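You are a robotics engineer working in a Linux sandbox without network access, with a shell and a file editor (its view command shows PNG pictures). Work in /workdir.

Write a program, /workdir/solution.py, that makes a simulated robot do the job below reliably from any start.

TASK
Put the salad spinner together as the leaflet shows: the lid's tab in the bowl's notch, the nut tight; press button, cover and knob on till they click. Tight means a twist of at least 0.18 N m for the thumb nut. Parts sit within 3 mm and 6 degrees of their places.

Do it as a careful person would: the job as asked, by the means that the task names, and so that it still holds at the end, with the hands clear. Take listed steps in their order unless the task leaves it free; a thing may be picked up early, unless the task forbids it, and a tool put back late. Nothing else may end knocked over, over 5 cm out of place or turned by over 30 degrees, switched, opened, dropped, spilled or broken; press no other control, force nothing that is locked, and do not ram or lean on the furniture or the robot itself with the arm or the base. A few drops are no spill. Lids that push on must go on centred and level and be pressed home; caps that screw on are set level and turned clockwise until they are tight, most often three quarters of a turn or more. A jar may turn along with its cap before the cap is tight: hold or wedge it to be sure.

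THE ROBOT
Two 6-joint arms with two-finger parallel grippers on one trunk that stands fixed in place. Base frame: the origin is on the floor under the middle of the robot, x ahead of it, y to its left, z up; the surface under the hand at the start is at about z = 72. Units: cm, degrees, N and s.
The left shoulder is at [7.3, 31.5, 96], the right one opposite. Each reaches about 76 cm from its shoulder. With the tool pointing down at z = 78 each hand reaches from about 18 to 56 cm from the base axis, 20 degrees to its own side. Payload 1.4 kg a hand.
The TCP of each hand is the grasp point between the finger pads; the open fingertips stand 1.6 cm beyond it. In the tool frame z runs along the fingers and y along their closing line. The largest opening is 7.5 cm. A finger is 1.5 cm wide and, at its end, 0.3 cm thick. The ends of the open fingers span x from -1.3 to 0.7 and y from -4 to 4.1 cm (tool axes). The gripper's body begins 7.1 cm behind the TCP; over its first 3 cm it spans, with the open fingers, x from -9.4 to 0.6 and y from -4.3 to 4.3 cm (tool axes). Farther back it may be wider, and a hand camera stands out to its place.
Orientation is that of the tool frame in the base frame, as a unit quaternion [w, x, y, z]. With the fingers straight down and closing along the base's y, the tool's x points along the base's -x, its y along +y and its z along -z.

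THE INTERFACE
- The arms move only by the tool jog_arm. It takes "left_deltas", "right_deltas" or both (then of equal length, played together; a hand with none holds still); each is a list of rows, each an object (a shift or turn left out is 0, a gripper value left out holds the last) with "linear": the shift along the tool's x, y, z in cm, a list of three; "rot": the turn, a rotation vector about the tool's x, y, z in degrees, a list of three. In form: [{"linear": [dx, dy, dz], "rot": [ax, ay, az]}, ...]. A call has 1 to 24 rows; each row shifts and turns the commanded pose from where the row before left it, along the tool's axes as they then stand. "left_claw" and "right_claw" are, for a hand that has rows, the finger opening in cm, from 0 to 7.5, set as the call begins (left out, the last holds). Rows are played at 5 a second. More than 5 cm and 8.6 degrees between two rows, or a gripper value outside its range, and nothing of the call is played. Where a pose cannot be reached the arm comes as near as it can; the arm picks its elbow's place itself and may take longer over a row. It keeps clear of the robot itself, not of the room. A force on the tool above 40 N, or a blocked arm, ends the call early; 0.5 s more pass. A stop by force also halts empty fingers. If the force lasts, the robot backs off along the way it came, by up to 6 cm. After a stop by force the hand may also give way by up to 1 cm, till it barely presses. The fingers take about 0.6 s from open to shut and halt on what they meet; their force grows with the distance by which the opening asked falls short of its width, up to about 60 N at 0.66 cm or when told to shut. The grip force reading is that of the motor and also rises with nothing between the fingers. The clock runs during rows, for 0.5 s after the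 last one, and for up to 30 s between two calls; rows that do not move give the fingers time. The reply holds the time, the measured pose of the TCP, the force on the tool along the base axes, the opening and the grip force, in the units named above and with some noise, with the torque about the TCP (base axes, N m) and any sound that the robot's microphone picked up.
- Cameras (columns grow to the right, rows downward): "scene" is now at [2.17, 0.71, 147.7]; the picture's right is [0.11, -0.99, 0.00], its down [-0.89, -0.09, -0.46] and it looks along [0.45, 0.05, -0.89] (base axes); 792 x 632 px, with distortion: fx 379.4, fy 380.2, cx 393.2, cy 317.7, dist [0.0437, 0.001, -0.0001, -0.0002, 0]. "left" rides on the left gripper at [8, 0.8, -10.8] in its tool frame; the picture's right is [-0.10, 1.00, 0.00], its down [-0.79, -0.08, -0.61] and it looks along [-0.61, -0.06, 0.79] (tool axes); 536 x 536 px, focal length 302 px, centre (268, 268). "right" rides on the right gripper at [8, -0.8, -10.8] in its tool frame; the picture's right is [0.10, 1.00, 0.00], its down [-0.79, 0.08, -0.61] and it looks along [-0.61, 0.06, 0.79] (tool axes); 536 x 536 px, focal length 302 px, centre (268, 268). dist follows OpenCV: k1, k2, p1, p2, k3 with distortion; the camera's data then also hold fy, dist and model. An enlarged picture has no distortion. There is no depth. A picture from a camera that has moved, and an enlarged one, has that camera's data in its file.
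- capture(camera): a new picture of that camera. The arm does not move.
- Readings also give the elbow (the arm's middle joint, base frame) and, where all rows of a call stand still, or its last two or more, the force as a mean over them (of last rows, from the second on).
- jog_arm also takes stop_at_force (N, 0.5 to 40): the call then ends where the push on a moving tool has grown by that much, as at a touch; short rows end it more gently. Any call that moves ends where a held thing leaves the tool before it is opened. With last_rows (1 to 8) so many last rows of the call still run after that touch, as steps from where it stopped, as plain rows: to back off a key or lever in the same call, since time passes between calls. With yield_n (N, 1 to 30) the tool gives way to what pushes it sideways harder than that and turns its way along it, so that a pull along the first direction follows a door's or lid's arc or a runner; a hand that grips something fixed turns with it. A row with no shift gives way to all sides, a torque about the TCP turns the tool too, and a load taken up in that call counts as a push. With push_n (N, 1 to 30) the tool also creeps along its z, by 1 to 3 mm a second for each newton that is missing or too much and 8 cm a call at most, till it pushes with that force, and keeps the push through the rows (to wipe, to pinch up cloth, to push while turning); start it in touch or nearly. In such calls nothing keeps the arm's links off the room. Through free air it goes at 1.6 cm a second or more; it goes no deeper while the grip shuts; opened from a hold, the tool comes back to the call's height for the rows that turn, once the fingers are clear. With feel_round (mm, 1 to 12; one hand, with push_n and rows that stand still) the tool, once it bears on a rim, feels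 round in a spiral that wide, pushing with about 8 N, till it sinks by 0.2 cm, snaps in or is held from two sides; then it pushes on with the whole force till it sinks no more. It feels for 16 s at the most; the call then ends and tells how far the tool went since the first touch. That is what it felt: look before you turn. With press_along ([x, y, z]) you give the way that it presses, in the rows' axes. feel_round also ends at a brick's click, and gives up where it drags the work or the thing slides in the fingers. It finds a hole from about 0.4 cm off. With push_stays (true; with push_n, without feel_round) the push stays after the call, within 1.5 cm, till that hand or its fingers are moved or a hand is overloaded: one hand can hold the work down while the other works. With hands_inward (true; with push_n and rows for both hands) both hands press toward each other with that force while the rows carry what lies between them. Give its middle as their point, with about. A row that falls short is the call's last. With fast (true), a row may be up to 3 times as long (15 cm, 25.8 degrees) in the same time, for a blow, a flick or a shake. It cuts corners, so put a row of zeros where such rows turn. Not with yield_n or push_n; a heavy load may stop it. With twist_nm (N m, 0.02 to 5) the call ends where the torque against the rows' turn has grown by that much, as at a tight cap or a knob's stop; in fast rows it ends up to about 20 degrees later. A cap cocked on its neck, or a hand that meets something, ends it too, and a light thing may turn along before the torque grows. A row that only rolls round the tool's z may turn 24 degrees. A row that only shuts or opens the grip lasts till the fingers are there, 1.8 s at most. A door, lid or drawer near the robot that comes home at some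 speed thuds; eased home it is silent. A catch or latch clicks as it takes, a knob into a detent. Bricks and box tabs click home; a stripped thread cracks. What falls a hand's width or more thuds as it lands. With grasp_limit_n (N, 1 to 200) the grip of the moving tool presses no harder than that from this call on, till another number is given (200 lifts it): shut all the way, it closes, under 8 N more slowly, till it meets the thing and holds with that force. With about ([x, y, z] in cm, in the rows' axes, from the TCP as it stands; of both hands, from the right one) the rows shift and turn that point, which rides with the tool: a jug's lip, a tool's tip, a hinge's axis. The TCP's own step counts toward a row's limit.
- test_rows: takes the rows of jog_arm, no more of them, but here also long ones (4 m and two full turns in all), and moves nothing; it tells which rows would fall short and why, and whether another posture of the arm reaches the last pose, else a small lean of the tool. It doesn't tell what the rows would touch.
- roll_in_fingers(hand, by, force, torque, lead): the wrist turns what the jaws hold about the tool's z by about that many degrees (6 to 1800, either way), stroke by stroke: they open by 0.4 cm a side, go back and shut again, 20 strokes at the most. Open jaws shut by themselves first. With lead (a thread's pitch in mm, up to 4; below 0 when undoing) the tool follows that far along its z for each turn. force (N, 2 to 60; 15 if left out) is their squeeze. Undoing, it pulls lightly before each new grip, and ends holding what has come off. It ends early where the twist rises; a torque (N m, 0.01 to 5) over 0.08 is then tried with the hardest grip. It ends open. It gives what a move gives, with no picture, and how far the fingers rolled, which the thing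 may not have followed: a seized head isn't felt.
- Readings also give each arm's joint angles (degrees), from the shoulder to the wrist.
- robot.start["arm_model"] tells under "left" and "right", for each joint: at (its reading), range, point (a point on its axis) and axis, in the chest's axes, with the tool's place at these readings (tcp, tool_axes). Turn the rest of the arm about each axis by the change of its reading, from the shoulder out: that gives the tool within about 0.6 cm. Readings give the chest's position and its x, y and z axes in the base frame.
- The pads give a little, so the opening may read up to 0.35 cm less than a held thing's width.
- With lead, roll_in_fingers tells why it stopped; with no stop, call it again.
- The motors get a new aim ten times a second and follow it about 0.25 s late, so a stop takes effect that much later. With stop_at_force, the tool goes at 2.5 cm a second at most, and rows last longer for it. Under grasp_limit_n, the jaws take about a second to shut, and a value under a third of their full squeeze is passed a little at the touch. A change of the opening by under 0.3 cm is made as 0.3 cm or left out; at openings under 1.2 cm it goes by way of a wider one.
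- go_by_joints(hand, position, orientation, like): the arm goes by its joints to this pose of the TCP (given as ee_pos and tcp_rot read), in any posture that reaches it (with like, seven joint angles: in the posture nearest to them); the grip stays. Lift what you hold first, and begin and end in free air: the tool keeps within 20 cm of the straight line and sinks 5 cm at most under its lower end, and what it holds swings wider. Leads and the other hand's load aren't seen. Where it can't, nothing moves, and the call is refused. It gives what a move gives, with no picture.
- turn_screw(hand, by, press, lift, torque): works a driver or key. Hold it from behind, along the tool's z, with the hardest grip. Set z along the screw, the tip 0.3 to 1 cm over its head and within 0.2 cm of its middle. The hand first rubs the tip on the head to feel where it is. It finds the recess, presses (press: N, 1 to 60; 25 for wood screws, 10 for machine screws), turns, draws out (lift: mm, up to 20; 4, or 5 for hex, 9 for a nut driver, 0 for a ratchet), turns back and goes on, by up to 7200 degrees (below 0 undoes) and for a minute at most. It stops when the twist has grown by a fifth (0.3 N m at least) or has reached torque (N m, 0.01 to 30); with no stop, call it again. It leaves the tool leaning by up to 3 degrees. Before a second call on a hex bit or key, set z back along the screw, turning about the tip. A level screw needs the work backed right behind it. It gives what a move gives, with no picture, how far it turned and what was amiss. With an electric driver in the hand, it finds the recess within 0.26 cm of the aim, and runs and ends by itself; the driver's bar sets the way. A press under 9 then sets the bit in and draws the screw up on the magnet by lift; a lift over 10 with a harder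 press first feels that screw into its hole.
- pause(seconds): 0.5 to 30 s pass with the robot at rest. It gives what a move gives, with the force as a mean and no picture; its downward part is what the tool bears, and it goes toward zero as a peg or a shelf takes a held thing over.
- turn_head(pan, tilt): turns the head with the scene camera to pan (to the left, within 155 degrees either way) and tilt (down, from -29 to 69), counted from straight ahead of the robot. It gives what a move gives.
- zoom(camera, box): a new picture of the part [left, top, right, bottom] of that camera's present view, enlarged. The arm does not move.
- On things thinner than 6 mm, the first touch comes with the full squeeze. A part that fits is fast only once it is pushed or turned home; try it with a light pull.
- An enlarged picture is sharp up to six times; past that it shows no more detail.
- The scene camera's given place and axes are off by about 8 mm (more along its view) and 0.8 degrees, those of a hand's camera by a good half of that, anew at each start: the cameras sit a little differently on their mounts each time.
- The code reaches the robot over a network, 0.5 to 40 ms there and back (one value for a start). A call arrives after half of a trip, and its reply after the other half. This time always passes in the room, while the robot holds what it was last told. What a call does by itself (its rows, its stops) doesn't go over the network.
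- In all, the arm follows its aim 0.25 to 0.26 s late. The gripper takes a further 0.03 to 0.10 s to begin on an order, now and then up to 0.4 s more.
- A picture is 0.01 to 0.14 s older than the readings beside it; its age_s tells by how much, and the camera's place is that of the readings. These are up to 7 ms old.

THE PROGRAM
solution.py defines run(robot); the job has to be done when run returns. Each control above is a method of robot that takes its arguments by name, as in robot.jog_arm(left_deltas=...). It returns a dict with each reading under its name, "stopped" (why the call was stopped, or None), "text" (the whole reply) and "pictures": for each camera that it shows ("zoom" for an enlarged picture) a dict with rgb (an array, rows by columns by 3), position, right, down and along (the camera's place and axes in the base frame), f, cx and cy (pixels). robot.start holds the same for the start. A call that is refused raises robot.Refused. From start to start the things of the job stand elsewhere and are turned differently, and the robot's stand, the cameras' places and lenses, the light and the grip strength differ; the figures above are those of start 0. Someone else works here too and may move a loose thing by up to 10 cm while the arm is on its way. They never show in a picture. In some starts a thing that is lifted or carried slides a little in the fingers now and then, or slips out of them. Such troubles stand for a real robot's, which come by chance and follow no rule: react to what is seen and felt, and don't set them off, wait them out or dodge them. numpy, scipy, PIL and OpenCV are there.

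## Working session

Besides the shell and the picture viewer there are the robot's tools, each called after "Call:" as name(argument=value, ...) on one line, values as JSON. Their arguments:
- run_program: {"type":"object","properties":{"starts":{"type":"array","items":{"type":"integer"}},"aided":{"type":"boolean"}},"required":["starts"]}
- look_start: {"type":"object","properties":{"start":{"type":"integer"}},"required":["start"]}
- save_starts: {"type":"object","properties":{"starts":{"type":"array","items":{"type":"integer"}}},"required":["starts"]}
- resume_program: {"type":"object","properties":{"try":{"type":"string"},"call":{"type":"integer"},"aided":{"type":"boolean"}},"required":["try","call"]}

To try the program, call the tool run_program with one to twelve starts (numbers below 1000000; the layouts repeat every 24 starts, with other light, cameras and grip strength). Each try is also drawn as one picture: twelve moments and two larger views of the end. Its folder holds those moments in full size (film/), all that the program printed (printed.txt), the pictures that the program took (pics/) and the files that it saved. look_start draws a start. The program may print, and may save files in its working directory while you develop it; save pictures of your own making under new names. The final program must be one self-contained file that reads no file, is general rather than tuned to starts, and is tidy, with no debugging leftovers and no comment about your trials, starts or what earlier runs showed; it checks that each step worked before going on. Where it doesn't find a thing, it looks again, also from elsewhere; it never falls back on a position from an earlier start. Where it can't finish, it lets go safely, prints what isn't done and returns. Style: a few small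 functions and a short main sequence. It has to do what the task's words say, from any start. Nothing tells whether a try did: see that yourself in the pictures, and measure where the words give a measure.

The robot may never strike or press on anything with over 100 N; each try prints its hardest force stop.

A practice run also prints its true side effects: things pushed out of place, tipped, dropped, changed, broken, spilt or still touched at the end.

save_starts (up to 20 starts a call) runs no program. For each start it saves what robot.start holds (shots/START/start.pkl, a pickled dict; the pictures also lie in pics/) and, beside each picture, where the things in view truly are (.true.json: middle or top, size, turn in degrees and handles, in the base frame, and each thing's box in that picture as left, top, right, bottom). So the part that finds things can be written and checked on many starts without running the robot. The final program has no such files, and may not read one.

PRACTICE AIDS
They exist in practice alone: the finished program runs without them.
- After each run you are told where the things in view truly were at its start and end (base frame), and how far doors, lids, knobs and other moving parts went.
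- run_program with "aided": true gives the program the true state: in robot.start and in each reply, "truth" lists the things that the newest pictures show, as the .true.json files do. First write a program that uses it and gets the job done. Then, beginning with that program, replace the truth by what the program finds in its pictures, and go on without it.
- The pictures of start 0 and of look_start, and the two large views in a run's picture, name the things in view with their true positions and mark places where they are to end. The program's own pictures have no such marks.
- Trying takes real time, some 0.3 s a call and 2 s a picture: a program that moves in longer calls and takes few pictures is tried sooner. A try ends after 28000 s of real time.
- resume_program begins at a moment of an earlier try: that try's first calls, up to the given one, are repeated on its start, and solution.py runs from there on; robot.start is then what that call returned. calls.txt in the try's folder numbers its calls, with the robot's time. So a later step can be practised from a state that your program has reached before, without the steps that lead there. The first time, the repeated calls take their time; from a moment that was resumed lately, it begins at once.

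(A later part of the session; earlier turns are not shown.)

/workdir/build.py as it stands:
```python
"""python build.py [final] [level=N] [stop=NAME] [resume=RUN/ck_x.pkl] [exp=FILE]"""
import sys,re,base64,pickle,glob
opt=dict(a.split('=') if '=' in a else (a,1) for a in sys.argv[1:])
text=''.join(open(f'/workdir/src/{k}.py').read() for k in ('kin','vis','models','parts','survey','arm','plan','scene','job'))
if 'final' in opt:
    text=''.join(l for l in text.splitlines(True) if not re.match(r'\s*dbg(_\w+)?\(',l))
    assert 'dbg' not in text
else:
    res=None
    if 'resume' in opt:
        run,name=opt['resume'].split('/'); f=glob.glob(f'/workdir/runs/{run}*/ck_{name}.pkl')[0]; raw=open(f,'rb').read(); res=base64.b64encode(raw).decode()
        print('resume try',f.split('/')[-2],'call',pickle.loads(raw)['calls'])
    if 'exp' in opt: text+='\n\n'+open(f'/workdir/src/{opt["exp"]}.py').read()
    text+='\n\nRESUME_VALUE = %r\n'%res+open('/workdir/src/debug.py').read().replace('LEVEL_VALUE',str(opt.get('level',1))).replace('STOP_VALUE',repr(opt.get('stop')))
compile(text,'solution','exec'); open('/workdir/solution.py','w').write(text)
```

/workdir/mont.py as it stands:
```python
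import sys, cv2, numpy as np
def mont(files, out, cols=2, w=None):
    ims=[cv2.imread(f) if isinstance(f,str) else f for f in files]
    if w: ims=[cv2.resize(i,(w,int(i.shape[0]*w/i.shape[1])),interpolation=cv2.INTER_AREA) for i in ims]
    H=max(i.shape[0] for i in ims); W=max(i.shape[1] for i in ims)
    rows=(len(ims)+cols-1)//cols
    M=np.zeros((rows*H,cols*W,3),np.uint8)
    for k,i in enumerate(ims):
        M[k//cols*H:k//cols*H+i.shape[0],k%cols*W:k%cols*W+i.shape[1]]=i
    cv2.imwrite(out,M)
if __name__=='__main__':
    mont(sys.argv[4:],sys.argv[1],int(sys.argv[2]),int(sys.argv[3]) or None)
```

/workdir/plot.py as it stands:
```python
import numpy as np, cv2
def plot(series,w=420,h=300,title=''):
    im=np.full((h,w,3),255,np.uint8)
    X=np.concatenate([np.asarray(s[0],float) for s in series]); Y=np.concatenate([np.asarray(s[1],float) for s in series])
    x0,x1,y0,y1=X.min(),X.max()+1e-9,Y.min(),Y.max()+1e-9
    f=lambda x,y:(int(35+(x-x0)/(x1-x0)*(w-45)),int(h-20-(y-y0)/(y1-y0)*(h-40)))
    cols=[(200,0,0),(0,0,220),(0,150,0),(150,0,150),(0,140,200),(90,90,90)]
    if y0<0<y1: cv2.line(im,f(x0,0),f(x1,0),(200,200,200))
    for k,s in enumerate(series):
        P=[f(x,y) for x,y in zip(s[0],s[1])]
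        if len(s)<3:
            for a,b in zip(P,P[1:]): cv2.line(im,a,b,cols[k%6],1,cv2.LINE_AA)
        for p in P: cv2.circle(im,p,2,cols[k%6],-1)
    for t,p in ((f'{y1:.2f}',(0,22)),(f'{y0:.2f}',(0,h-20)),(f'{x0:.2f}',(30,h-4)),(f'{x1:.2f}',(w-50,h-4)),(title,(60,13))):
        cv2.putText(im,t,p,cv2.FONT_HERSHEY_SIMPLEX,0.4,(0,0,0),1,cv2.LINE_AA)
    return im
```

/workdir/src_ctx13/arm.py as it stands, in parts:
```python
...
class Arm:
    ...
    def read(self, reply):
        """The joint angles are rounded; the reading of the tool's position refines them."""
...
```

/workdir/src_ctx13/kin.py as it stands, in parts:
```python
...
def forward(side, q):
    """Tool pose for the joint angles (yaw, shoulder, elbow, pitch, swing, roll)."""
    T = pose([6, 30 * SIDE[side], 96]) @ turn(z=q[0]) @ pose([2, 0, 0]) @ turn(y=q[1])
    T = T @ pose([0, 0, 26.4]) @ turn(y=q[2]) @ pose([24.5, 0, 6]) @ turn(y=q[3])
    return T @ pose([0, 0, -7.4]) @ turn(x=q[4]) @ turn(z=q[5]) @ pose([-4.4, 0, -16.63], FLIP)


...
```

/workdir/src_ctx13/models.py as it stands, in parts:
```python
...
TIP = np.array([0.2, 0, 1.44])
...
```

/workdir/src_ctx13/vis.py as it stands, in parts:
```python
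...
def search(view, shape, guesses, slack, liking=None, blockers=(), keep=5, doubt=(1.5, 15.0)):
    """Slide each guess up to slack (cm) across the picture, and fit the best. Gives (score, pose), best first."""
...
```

```bash
cd /workdir && cat > an66.py <<'E'
# torque about the nut's axis at the last stroke, against the baseline at the end of free strokes
from dev import *
import sys,re
for d in sorted(glob.glob('runs/06[01]_start*')):
    M=pickle.load(open(d+'/moves.pkl','rb')); log=open(d+'/log.txt').read().splitlines()
    turns=[int(l.split()[0]) for l in log if ' turn ' in l and ' M ' in l]
    ats=[int(l.split()[0]) for l in log if re.search(r'  at \d+ ',l)]
    if not turns: continue
    def axis(m):
        T=forward('right',m['q']); r=-T[:3,:3]@TIP/100
        return m['moment'][2]+np.cross(r,m['ft_force'])[2]
    R=[m for m in M if m['side']=='right']
    by={m['call']:m for m in R}
    # free strokes: reading with shut fingers and greatest roll travel
    base=[]
    for a,b in zip(ats[:-3],ats[1:]):
        seg=[m for m in R if a<m['call']<b and m['grip_width']<3]
        if len(seg)>=3: base.append([axis(seg[1]),axis(seg[-2])])
    base=np.array(base); last=by[turns[-1]]
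    print(d[5:],'free start %.2f+-%.2f end %.2f+-%.2f'%(base[:,0].mean(),base[:,0].std(),base[:,1].mean(),base[:,1].std()),'last Mz %.2f axis %.2f'%(last['moment'][2],axis(last)),'F',last['ft_force'],'roll %.0f'%last['q'][5],'lag',(last['aim']-last['q']).round(1))
E
python an66.py
```

```text
060_start130 free start 0.10+-0.02 end 0.10+-0.02 last Mz 0.46 axis 0.49 F [-2.2, -3.7, 4.8] roll -22 lag [ 0.5  2.9  0.8  5.7 -1.2 -2.9]
060_start131 free start 0.10+-0.03 end 0.11+-0.02 last Mz 0.47 axis 0.49 F [-2.7, -2.9, 5.0] roll -7 lag [ 0.5  3.2  0.4  6.2 -2.5 -3. ]
060_start132 free start 0.11+-0.02 end 0.12+-0.03 last Mz 0.45 axis 0.49 F [5.1, 1.0, 4.9] roll 30 lag [ 0.3 -0.   2.6  2.3 -3.8 -2.7]
060_start133 free start 0.11+-0.01 end 0.10+-0.02 last Mz 0.57 axis 0.61 F [4.9, 0.7, 5.2] roll 40 lag [ 0.3  0.1  2.1  2.1 -3.7 -3.5]
060_start134 free start 0.09+-0.03 end 0.10+-0.02 last Mz 0.47 axis 0.48 F [-1.4, -1.5, 5.4] roll -12 lag [ 0.5  2.8  0.7  5.8 -1.6 -3.1]
060_start135 free start 0.09+-0.02 end 0.09+-0.02 last Mz 0.44 axis 0.49 F [6.2, -0.8, 4.6] roll 74 lag [-0.1 -0.2  2.  -0.1 -3.  -2.7]
060_start136 free start 0.10+-0.03 end 0.10+-0.02 last Mz 0.49 axis 0.52 F [-3.2, -4.4, 5.2] roll -14 lag [ 0.5  3.5  0.7  5.4 -1.4 -3.4]
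060_start137 free start 0.10+-0.04 end 0.09+-0.02 last Mz 0.47 axis 0.50 F [5.4, 0.4, 4.5] roll 22 lag [ 0.5  0.3  2.2  3.6 -3.9 -2.9]
060_start138 free start 0.11+-0.03 end 0.11+-0.02 last Mz 0.48 axis 0.52 F [5.0, 0.0, 5.3] roll 54 lag [ 0.2 -0.2  2.5  0.9 -4.4 -3.2]
060_start139 free start 0.09+-0.04 end 0.10+-0.02 last Mz 0.46 axis 0.51 F [5.9, 0.1, 4.8] roll 44 lag [ 0.4  0.1  2.2  1.6 -4.3 -2.3]
060_start140 free start 0.10+-0.03 end 0.10+-0.02 last Mz 0.48 axis 0.51 F [-4.3, -3.1, 5.0] roll -25 lag [ 0.5  3.6  0.2  5.4 -1.3 -2.9]
060_start141 free start 0.11+-0.03 end 0.12+-0.02 last Mz 0.45 axis 0.48 F [5.4, 2.4, 4.8] roll 15 lag [ 0.5  0.2  2.3  3.6 -3.7 -3. ]
061_start142 free start 0.11+-0.02 end 0.11+-0.02 last Mz 0.45 axis 0.47 F [-4.0, -3.7, 6.3] roll -15 lag [ 0.7  3.7  0.6  5.5 -2.2 -2.6]
061_start143 free start 0.10+-0.02 end 0.12+-0.02 last Mz 0.45 axis 0.49 F [6.2, 1.8, 5.0] roll 33 lag [ 0.4  0.2  2.   2.9 -4.  -2.3]
061_start144 free start 0.11+-0.02 end 0.13+-0.02 last Mz 0.49 axis 0.51 F [-4.0, -4.2, 6.7] roll -10 lag [ 0.5  3.7  1.1  5.2 -2.3 -2.7]
061_start145 free start 0.11+-0.02 end 0.11+-0.02 last Mz 0.43 axis 0.43 F [1.9, 1.4, 5.2] roll 4 lag [ 0.4  0.7  2.6  3.4 -2.6 -3.2]
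061_start146 free start 0.10+-0.03 end 0.12+-0.02 last Mz 0.47 axis 0.51 F [6.2, 1.3, 4.1] roll 11 lag [ 0.4  0.2  2.1  4.4 -3.1 -2.7]
061_start147 free start 0.11+-0.02 end 0.10+-0.02 last Mz 0.44 axis 0.47 F [-1.6, -2.8, 5.6] roll -35 lag [ 0.4  3.3  0.7  5.1 -0.4 -2.9]
061_start148 free start 0.11+-0.02 end 0.10+-0.01 last Mz 0.57 axis 0.60 F [-2.8, -3.3, 5.4] roll -29 lag [ 0.6  3.2  0.6  5.6 -1.1 -2.7]
061_start149 free start 0.10+-0.04 end 0.11+-0.02 last Mz 0.49 axis 0.50 F [4.6, 2.0, 5.0] roll 7 lag [ 0.4  0.2  2.4  3.7 -2.8 -3.2]
061_start150 free start 0.10+-0.02 end 0.09+-0.02 last Mz 0.47 axis 0.49 F [-1.1, -2.6, 5.6] roll -21 lag [ 0.6  3.4  0.3  5.9 -1.4 -2.8]
061_start151 free start 0.10+-0.04 end 0.11+-0.02 last Mz 0.44 axis 0.47 F [3.7, -1.2, 5.1] roll 43 lag [ 0.4  0.   2.2  2.5 -4.3 -2.5]
061_start152 free start 0.09+-0.02 end 0.09+-0.01 last Mz 0.50 axis 0.53 F [-2.2, -3.0, 5.1] roll -22 lag [ 0.5  2.8  0.6  6.1 -1.1 -2.9]
061_start153 free start 0.11+-0.02 end 0.11+-0.02 last Mz 0.52 axis 0.56 F [5.7, 0.7, 5.3] roll 24 lag [ 0.4  0.1  2.9  2.1 -3.5 -3.1]
```

```bash
cd /workdir && python build.py final && python lint.py; wc solution.py; sed -n 1,420p solution.py
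```

```text
unused loft at
unused lathe n
unused oblong arcs
unused edge_offsets line
unused edge_maps clarity
unused edge_maps angle
unused search doubt
unused search reach
unused __init__ self
unused attitudes spins
unused shun ranks
unused make_parts z
unused within inward
unused jacobian point
unused note_lag learnt
unused arc centre
unused hand_points shares
unused hand_points rings
unused holding poses
unused squeeze self
unused others part
unused blockers hides
unused swivel way
foreign attrs ['DOUBT', 'JERK', 'STIFFNESS', 'SUBSETS']
1884 lines
 1884 12002 92366 solution.py
"""Puts the salad spinner together in the leaflet's order.

Each part is found by fitting a model of its edges to the pictures. It is taken, measured in the fingers, steered onto
its seat by camera and then checked; a step that goes wrong is tried again. Units are cm, degrees, N and N m.
"""
import functools

import cv2
import numpy as np
from scipy.spatial.transform import Rotation

# ---------------------------------------------------------------- poses and joints

UP = np.array([0.0, 0.0, 1.0])
SIDE = {'left': 1.0, 'right': -1.0}
# The joints' limits; below STEADY the elbow is too straight to settle well.
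LOW = np.array([-140.0, -85.0, -72.0, -175.0, -85.0, -115.0])
HIGH = np.array([140.0, 115.0, 82.0, -5.0, 85.0, 115.0])
STEADY = np.array([-140.0, -85.0, -50.0, -175.0, -85.0, -115.0])
FLIP = np.diag([-1.0, 1.0, -1.0])


def unit(v):
    v = np.asarray(v, float)
    return v / np.maximum(np.linalg.norm(v, axis=-1, keepdims=True), 1e-12)


def rot(degrees):
    """Rotation matrix of a rotation vector in degrees."""
    return cv2.Rodrigues(np.radians(np.asarray(degrees, float)))[0]


def rotvec(R):
    return np.degrees(Rotation.from_matrix(R[:3, :3]).as_rotvec())


def pose(p=(0, 0, 0), R=None):
    T = np.eye(4)
    T[:3, 3] = p
    if R is not None:
        T[:3, :3] = R
    return T


def turn(x=0.0, y=0.0, z=0.0):
    return pose(R=rot([x, y, z]))


def inv(T):
    return pose(-T[:3, :3].T @ T[:3, 3], T[:3, :3].T)


def apply(T, points):
    return np.asarray(points, float) @ T[:3, :3].T + T[:3, 3]


def wrap(angle, period=360.0):
    return (angle + period / 2) % period - period / 2


def forward(side, q):
    """Tool pose for the joint angles (yaw, shoulder, elbow, pitch, swing, roll)."""
    T = pose([6, 30 * SIDE[side], 96]) @ turn(z=q[0]) @ pose([2, 0, 0]) @ turn(y=q[1])
    T = T @ pose([0, 0, 26.4]) @ turn(y=q[2]) @ pose([24.5, 0, 6]) @ turn(y=q[3])
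    return T @ pose([0, 0, -7.4]) @ turn(x=q[4]) @ turn(z=q[5]) @ pose([-4.4, 0, -16.63], FLIP)


def inverse(side, T):
    """Joint angles for a tool pose, or for many; beyond reach the elbow comes out past its limit."""
    R = T[..., :3, :3] @ FLIP
    x, y, z = np.moveaxis(T[..., :3, 3] + R @ [4.4, 0, 16.63] - [6, 30 * SIDE[side], 96], -1, 0)
    yaw = np.arctan2(y, x)
    c, s = np.cos(yaw)[..., None], np.sin(yaw)[..., None]
    ahead, across = c * R[..., 0, :] + s * R[..., 1, :], c * R[..., 1, :] - s * R[..., 0, :]
    pitch = np.arctan2(ahead[..., 2], R[..., 2, 2])
    swing, roll = np.arcsin(np.clip(-across[..., 2], -1, 1)), np.arctan2(across[..., 0], across[..., 1])
    r, h = np.hypot(x, y) - 2 + 7.4 * np.sin(pitch), z + 7.4 * np.cos(pitch)
    fore = np.hypot(24.5, 6)
    bend = np.arccos(np.clip((r * r + h * h - 26.4 ** 2 - fore ** 2) / (2 * 26.4 * fore), -1, 1))
    shoulder = np.arctan2(r, h) - np.arctan2(fore * np.sin(bend), 26.4 + fore * np.cos(bend))
    elbow = bend - np.arctan2(24.5, 6)
    return np.degrees(np.stack([yaw, shoulder, elbow, pitch - shoulder - elbow, swing, roll], -1))


def hand_pose(p, heading, lean):
    """Tool pose whose fingers lean from straight down toward the heading."""
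    return pose(p, rot([0, 0, heading]) @ rot([0, -lean, 0]) @ FLIP)


def rise(height):
    return pose([0, 0, height])


def twist(A, B, point=(0, 0, 0)):
    """Shift of a point, and turn, in base axes, that take pose A to pose B."""
    return np.r_[apply(B, point) - apply(A, point), rotvec(B[:3, :3] @ A[:3, :3].T)]


def nudged(T, step, pivot):
    """The pose after a shift, and a turn about the pivot."""
    return pose(pivot + step[:3], rot(step[3:])) @ pose(-pivot) @ T


def tilt(T):
    return np.degrees(np.arccos(np.clip(T[..., 2, 2], -1, 1)))


def yaw_of(T):
    return np.degrees(np.arctan2(T[1, 0] - T[0, 1], T[0, 0] + T[1, 1]))


def first(item):
    return item[0]


# ---------------------------------------------------------------- shapes and edge fitting

class Shape:
    """Solids given as capped lofts (rings x points x 3, bottom up, anticlockwise), with their edges."""

    def __init__(self, *lofts):
        self.lofts = lofts
        ends, normals, triangles = [], [], []
        for loft in lofts:
            caps = loft[[0, -1]].mean(1, keepdims=True).repeat(loft.shape[1], axis=1)
            a = np.concatenate([caps[:1], loft, caps[1:]])
            b = np.roll(a, -1, axis=1)
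            n = unit(np.cross(b[1:] - a[:-1], a[1:] - b[:-1]))
            ends += [np.stack([a[1:-1], b[1:-1]], 2), np.stack([a[1:-2], a[2:-1]], 2)]
            normals += [np.stack([n[:-1], n[1:]], 2), np.stack([np.roll(n, 1, axis=1), n], 2)[1:-1]]
            triangles += [np.stack([a[1:-1], b[1:-1], b[2:]], 2), np.stack([a[:-2], b[1:-1], a[1:-1]], 2)]
        self.ends = np.concatenate([e.reshape(-1, 2, 3) for e in ends])
        self.normals = np.concatenate([n.reshape(-1, 2, 3) for n in normals])
        self.triangles = np.concatenate([t.reshape(-1, 3, 3) for t in triangles])
        self.sharp = (self.normals[:, 0] * self.normals[:, 1]).sum(1) < 0.82
        self.points = np.concatenate([loft.reshape(-1, 3) for loft in lofts])
        self.middle = (self.points.min(0) + self.points.max(0)) / 2
        self.radius = np.linalg.norm(self.points - self.middle, axis=1).max()


def loft(*rings, at=(0, 0)):
    """Rings are pairs of a flat outline and its height."""
    return np.array([np.c_[np.add(outline, at), np.full(len(outline), z)] for outline, z in rings])


def circle(radius, n=40):
    a = np.arange(n) * 2 * np.pi / n
    return np.reshape(radius, (-1, 1)) * np.c_[np.cos(a), np.sin(a)]


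def lathe(*profile, at=(0, 0), n=40):
    return loft(*[(circle(r, n), z) for r, z in profile], at=at)


def prism(outline, bottom, top, at=(0, 0)):
    return loft((outline, bottom), (outline, top), at=at)


def oblong(length, width, corner=0.0):
    signs = np.array([[1, 1], [-1, 1], [-1, -1], [1, -1]])
    centres = signs * [length / 2 - corner, width / 2 - corner]
    if not corner:
        return centres
    arcs = circle(corner, 24)
    return np.concatenate([c + np.roll(arcs, -6 * k, axis=0)[:7] for k, c in enumerate(centres)])


def cog(teeth, flank, phase=0.0):
    """Outline of a gear; the flank lists (radius, half width) from root to tip."""
    half = [(r, np.arcsin(w / r)) for r, w in flank]
    tooth = np.array([(r, -a) for r, a in half] + half[::-1])
    a = (np.arange(teeth)[:, None] * 2 * np.pi / teeth + tooth[:, 1] + np.radians(phase)).ravel()
    return np.tile(tooth[:, 0], teeth)[:, None] * np.c_[np.cos(a), np.sin(a)]


class View:
    """A picture without distortion, and the pose of its camera."""

    def __init__(self, picture, camera=None):
        self.rgb = np.ascontiguousarray(picture['rgb'])
        self.f, self.centre = picture['f'], np.array([picture['cx'], picture['cy']]) - 0.5
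        self.size = np.array(self.rgb.shape[1::-1])
        self.camera = camera_pose(picture) if camera is None else camera
        self.eye = self.camera[:3, 3]
        self.smooth = cv2.GaussianBlur(self.rgb.astype(np.float32), (0, 0), 0.8)

    def moved(self, T):
        self.camera = T @ self.camera
        self.eye = self.camera[:3, 3]
        return self

    def project(self, points):
        p = (points - self.eye) @ self.camera[:3, :3]
        depth = np.maximum(p[..., 2], 0.5)
        return p[..., :2] / depth[..., None] * self.f + self.centre, depth

    def seen_at(self, point, z):
        """Where the line of sight to the point comes to this height."""
        ray = unit(point - self.eye)
        return self.eye + ray * (z - self.eye[2]) / min(ray[2], -0.02)

    def sample(self, pixels):
        xy = pixels.astype(np.float32)
        return cv2.remap(self.smooth, xy[..., 0], xy[..., 1], cv2.INTER_LINEAR, borderMode=cv2.BORDER_REPLICATE)


def camera_pose(picture):
    axes = np.array([picture['right'], picture['down'], picture['along']], float).T
    return pose(picture['position'], Rotation.from_matrix(axes).as_matrix())


def cross2(a, b):
    return a[..., 0] * b[..., 1] - a[..., 1] * b[..., 0]


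def hidden(view, points, triangles):
    """Which points lie behind any of the triangles."""
    uv, depth = view.project(points)
    corners, depths = view.project(triangles)
    area = cross2(corners[:, 1] - corners[:, 0], corners[:, 2] - corners[:, 0])
    corners, depths, area = corners[area < -1e-6], depths[area < -1e-6], area[area < -1e-6]
    low, high = corners.min(1), corners.max(1)
    u, v = uv[:, :1], uv[:, 1:]
    i, j = np.nonzero((u >= low[:, 0]) & (u <= high[:, 0]) & (v >= low[:, 1]) & (v <= high[:, 1]))
    d = corners[j] - uv[i, None]
    share = cross2(d[:, [1, 2, 0]], d[:, [2, 0, 1]]) / area[j, None]
    covered = (share >= 0).all(1) & ((share / depths[j]).sum(1) * (depth[i] - 0.02) > 1)
    return np.bincount(i[covered], minlength=len(points)) > 0


def outline(view, shape, T, blockers=(), count=700):
    """Points of the shape's creases and contours that the view shows, and their directions."""
    eye = apply(inv(T), view.eye)
    facing = (shape.normals * (eye - shape.ends[:, :1])).sum(2) > 0
    edges = np.nonzero((facing[:, 0] != facing[:, 1]) | (shape.sharp & facing.any(1)))[0]
    uv = view.project(apply(T, shape.ends[edges]))[0]
    near = ((uv.max(1) > 0) & (uv.min(1) < view.size)).all(1)
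    length = np.minimum(np.linalg.norm(uv[:, 1] - uv[:, 0], axis=1), 400) * near + 1e-9
    total = np.cumsum(length)
    steps = np.arange(0.5, count) * total[-1] / count
    k = np.searchsorted(total, steps)
    edges, share = edges[k], (total[k] - steps) / length[k]
    along = shape.ends[edges, 1] - shape.ends[edges, 0]
    points = shape.ends[edges, 0] + along * share[:, None]
    lifted = apply(T, points + 0.012 * unit(shape.normals[edges].sum(1)))
    uv = view.project(lifted)[0]
    seen = ((uv > 3) & (uv < view.size - 4)).all(1)
    for body, place in [*blockers, (shape, T)]:
        seen[seen] = ~hidden(view, lifted[seen], apply(place, body.triangles))
    return points[seen], unit(along[seen])


def edge_offsets(view, points, along, reach):
    """For each point: the edge's normal in the picture, the way to the likeliest edge, its clarity."""
    uv = view.project(points)[0]
    tangent = unit(view.project(points + 0.01 * along)[0] - uv)
    normal = tangent[:, ::-1] * [1, -1]
    step = max(0.7, reach / 10)
    way = np.arange(-int(2.5 * reach / step) - 3, int(2.5 * reach / step) + 4) * step
    line = uv[:, None] + way[:, None] * normal[:, None]
    sides = [view.sample(line + k * (1.5 + step) * tangent[:, None]) for k in (-1, 0, 1)]
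    colour = sum(sides) / 3
    rise = np.linalg.norm(colour[:, 2:] - colour[:, :-2], axis=2) / (2 * step) ** 0.6
    slant = np.linalg.norm(sides[2] - sides[0], axis=2)[:, 2:-2] / (2 * step) ** 0.6
    before, peak, after = rise[:, :-2], rise[:, 1:-1], rise[:, 2:]
    contrast = np.maximum(peak - 0.4 * slant, 0) / (1.2 + 0.012 * colour[:, 2:-2].mean(2))
    clarity = contrast ** 2 / (contrast ** 2 + 1) * ((peak > before) & (peak >= after))
    way = way[2:-2] + 0.5 * step * (after - before) / np.maximum(2 * peak - before - after, 1e-6)
    best = np.argmax(clarity * np.exp(-0.5 * (way / reach) ** 2), axis=1)
    rows = np.arange(len(uv))
    return normal, np.where(clarity[rows, best] > 0, way[rows, best], 0), clarity[rows, best]


def pixel_slopes(view, points, normal, pivot):
    """How far the points move along their normals for a shift, and a turn about the pivot."""
    p = (points - view.eye) @ view.camera[:3, :3]
    g = np.c_[normal, -(normal * p[:, :2]).sum(1) / p[:, 2]] * (view.f / p[:, 2:]) @ view.camera[:3, :3].T
    return np.c_[g, np.cross(points - pivot, g) * np.radians(1)]


def fit(view, shape, T, blockers=(), reach=(12, 6, 3, 1.5), doubt=(1.0, 10.0), count=700):
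    """Draw the pose onto the picture's edges. Gives the share of edges that match, and the pose.

    The doubt (cm and degrees, or one for each base axis) tells how far the first pose may be off."""
    stiffness = np.repeat(1 / np.square(doubt), 6 // len(doubt))
    gone, score = np.zeros(6), 0.0
    for span in reach:
        local, along = outline(view, shape, T, blockers, count)
        if len(local) < 12:
            return 0.0, T
        for _ in range(3):
            points, pivot = apply(T, local), apply(T, shape.middle)
            normal, way, clarity = edge_offsets(view, points, along @ T[:3, :3].T, span)
            slopes, step = pixel_slopes(view, points, normal, pivot), np.zeros(6)
            for scale in (span, 0.6 * span, 0.35 * span):
                weight = clarity / (1 + ((way - slopes @ step) / scale) ** 2) ** 2 / (2 * span) ** 2
                step = np.linalg.solve(slopes.T @ (slopes * weight[:, None]) + np.diag(stiffness),
                                       slopes.T @ (weight * way) - stiffness * gone)
            T, gone = nudged(T, step, pivot), gone + step
        score = np.mean(clarity * np.exp(-0.5 * ((way - slopes @ step) / (0.6 * span)) ** 2))
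    return float(score), T


def edge_maps(view, shrink, liking=None):
    """Clarity of edges in a shrunken picture, one spread map for each of eight directions."""
    small = cv2.resize(view.smooth, None, fx=1 / shrink, fy=1 / shrink, interpolation=cv2.INTER_AREA)
    gx, gy = cv2.Sobel(small, -1, 1, 0) / 4, cv2.Sobel(small, -1, 0, 1) / 4
    xx, yy, xy = (gx * gx).sum(2), (gy * gy).sum(2), (gx * gy).sum(2)
    clarity = (xx + yy) / (xx + yy + (3 + 0.08 * small.mean(2)) ** 2)
    if liking is not None:
        clarity *= 0.5 + 0.5 * cv2.dilate(cv2.resize(liking.astype(np.float32), small.shape[1::-1]), np.ones((3, 3)))
    angle = np.arctan2(2 * xy, xx - yy)
    maps = [clarity * np.maximum(np.cos(angle - k * np.pi / 4), 0) ** 2 for k in range(8)]
    return np.array([cv2.GaussianBlur(cv2.dilate(m.astype(np.float32), np.ones((3, 3))), (0, 0), 1.0) for m in maps])


def search(view, shape, guesses, slack, liking=None, blockers=(), keep=5, doubt=(1.5, 15.0)):
    """Slide each guess up to slack (cm) across the picture, and fit the best. Gives (score, pose), best first."""
    depth = view.project(apply(guesses[0], shape.middle))[1]
    shrink = max(1.5, shape.radius * view.f / depth / 30)
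    span = int(slack * view.f / depth / shrink) + 1
    maps = np.pad(edge_maps(view, shrink, liking), ((0, 0), (span, span + 2), (span, span + 2)))
    windows = np.lib.stride_tricks.sliding_window_view(maps, (2 * span + 1, 2 * span + 1), axis=(1, 2))
    found = []
    for T in guesses:
        local, along = outline(view, shape, T, blockers, 160)
        if len(local) < 10:
            continue
        points = apply(T, local)
        uv = view.project(points)[0]
        way = view.project(points + 0.01 * along @ T[:3, :3].T)[0] - uv
        direction = np.round(np.arctan2(way[:, 0], -way[:, 1]) * 8 / np.pi).astype(int) % 8
        u, v = (uv / shrink).astype(int).T
        scores = windows[direction, v, u].mean(0)
        down, right = np.array(np.unravel_index(scores.argmax(), scores.shape)) - span
        found.append((scores.max(), pose(view.camera[:3, :2] @ [right, down] * shrink * depth / view.f) @ T))
    found.sort(key=first, reverse=True)
    reach = np.geomspace(2.5 * shrink, 1.8, 4)
    fits = [fit(view, shape, T, blockers, reach, doubt, 350) for T in [T for _, T in found[:keep]] + guesses[:1]]
    return sorted(fits, key=first, reverse=True)


# ---------------------------------------------------------------- models of the hand and the parts

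TIP = np.array([0.2, 0, 1.44])
FINGER = np.array([[[-8.5, 0.18, -7.0], [0.82, 0.18, -7.0], [0.82, 3.0, -7.0], [-8.5, 2.6, -7.0]],
                   [[-4.5, 0.18, -3.0], [0.82, 0.18, -3.5], [0.82, 1.43, -3.5], [-4.5, 1.06, -3.0]],
                   [[-1.59, 0.0, 0.3], [0.79, 0.0, -1.45], [0.79, 0.61, -1.45], [-1.59, 0.35, 0.3]],
                   [[-0.48, 0.0, 1.43], [0.57, 0.0, 1.44], [0.57, 0.27, 1.44], [-0.48, 0.27, 1.43]]])


def fingertips(opening):
    """The ends of both fingers in the tool frame, as the hand camera sees them."""
    one = FINGER[1:] + [0, opening / 2, 0]
    shape = Shape(one, one[:, ::-1] * [1, -1, 1])
    root = (shape.ends[:, :, 2] < -2.9).all(1)
    shape.normals[root], shape.sharp[root] = 0, False
    return shape


class Hand(Shape):
    """Fingers and body of a hand, for what they hide."""

    def __init__(self, opening, margin):
        one = FINGER + [0, opening / 2, 0] + margin * np.array([[-1, -1, 1], [1, -1, 1], [1, 1, 1], [-1, 1, 1]])
        super().__init__(one, one[:, ::-1] * [1, -1, 1], prism(oblong(10, 9), -26, -7.1, at=(-4.4, 0)))


def crank_outline():
    arc = circle(0.7, 24)
    half = np.concatenate([[5.9, 0.27] + arc[:7], [[1.4, 1.4]], [-0.7, 0.7] + arc[6:13]])
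    return np.concatenate([half, half[::-1] * [1, -1]])


def mouth(outline, z, at=(0, 0)):
    """The mouth of a hole in a top face at this height, or at height 0 in the underside."""
    return prism(outline, *((z - 0.2, z) if z else (0, 0.2)), at=at)


AXLE, BOSS, PIN = (3.456, 0), (-6.0, 0), (5.5, 0)
SHAFT = [lathe((0.77, 0), (0.77, 2.45), (0.62, 2.6)), prism(oblong(0.79, 0.79), 2.6, 4.0)]
SHAPES = {
    'bowl': Shape(
        lathe((8.03, 0), (8.03, 0.37), (9.49, 9.93), (7.6, 1.8), (7.1, 0.9), (6.2, 0.45), (0.01, 0.4), n=72),
        lathe((1.4, 0.55), (1.4, 1.05)), lathe((0.5, 1.05), (0.5, 2.35), (0.1, 2.75), n=24),
        np.array([[[-0.9, y, 8.85], [0, y, 7.1], [0.9, y, 8.85]] for y in (-9.57, -9.6)])),
    'basket': Shape(
        lathe((7.06, 0), (8.25, 6.52), (8.45, 6.52), (8.45, 7.39), (7.99, 7.39), (7.99, 6.52), (6.7, 1.8), (6.3, 0.9),
              (5.5, 0.3), (0.01, 0.1), n=72),
        lathe((1.3, 0.3), (1.3, 1.08)), mouth(circle(0.56), 1.08)),
    'drive plate': Shape(
        lathe((8.45, -0.3), (8.45, 0), n=72), *SHAFT,
        *[apply(turn(z=45 * k), prism(oblong(6.58, 0.16), 0, 0.13, at=(4.49, 0))) for k in range(8)]),
    'lid': Shape(
        lathe((9.7, -0.4), (9.7, 0), n=72), prism(circle(1.22), -0.2, 0), lathe((0.9, 0), (0.9, 0.85), at=AXLE),
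        lathe((0.38, 0.85), (0.38, 5.38), (0.29, 5.48), at=AXLE, n=24),
        lathe((1.5, 0), (1.5, 1.4), at=BOSS), mouth(circle(1.2), 1.4, BOSS),
        *[prism(oblong(2.36, 0.2), 0, 0.32, at=(x, y)) for x in (-0.4, 4.23) for y in (-3.11, 3.11)],
        prism(oblong(2.0, 1.15), -0.8, 0, at=(0, -9.5))),
    'bush': Shape(
        lathe((1.03, 0), (1.15, 0.12), (1.15, 0.6)), lathe((1.6, 0.6), (1.6, 1.4)),
        mouth(circle(0.853), 1.4), mouth(circle(0.853), 0)),
    'small gear': Shape(
        prism(cog(12, [(0.88, 0.155), (1.12, 0.125), (1.323, 0.054)]), 0, 0.9), lathe((0.88, 0.9), (0.88, 1.7)),
        mouth(oblong(0.886, 0.886), 1.7), mouth(oblong(0.886, 0.886), 0)),
    'large gear': Shape(
        prism(cog(24, [(1.997, 0.154), (2.25, 0.124), (2.443, 0.053)], 7.5), 0, 0.9), lathe((1.02, 0.9), (1.02, 2.6)),
        prism(oblong(1.4, 1.4), 2.6, 3.5), mouth(circle(0.443, 24), 3.5), mouth(circle(0.443, 24), 0)),
    'button': Shape(
        lathe((0.85, 0), (1.0, 0.15), (1.0, 1.42)), lathe((1.4, 1.42), (1.4, 2.31), (0.7, 2.48), (0.01, 2.5))),
    'cover': Shape(
        loft((oblong(8.7, 5.8, 1.13), 0), (oblong(8.7, 5.8, 1.13), 2.9), (oblong(8.1, 5.2, 0.83), 3.2)),
        mouth(circle(1.12), 3.2, (1.41, 0)), mouth(oblong(8.2, 5.3, 0.88), 0)),
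    'crank': Shape(
        prism(crank_outline(), 0, 0.9), mouth(oblong(1.5, 1.5), 0.9), mouth(oblong(1.5, 1.5), 0),
        lathe((0.4, 0.9), (0.4, 2.48), (0.28, 2.6), at=PIN, n=24)),
    'nut': Shape(
        lathe((1.31, 0), (1.31, 1.2), (1.11, 1.5)), mouth(circle(0.45, 24), 0)),
    'knob': Shape(
        lathe((1.09, 0), (1.09, 1.8), (1.245, 2.6), (1.095, 3.1), (0.57, 3.3)), mouth(circle(0.55, 24), 0)),
```

```bash
cd /workdir && grep -n -i -E "dbg|pickle|open\(|truth|start [0-9]|trial|run [0-9]" solution.py; cp solution.py final_062.py
```

```text
(no output)
```

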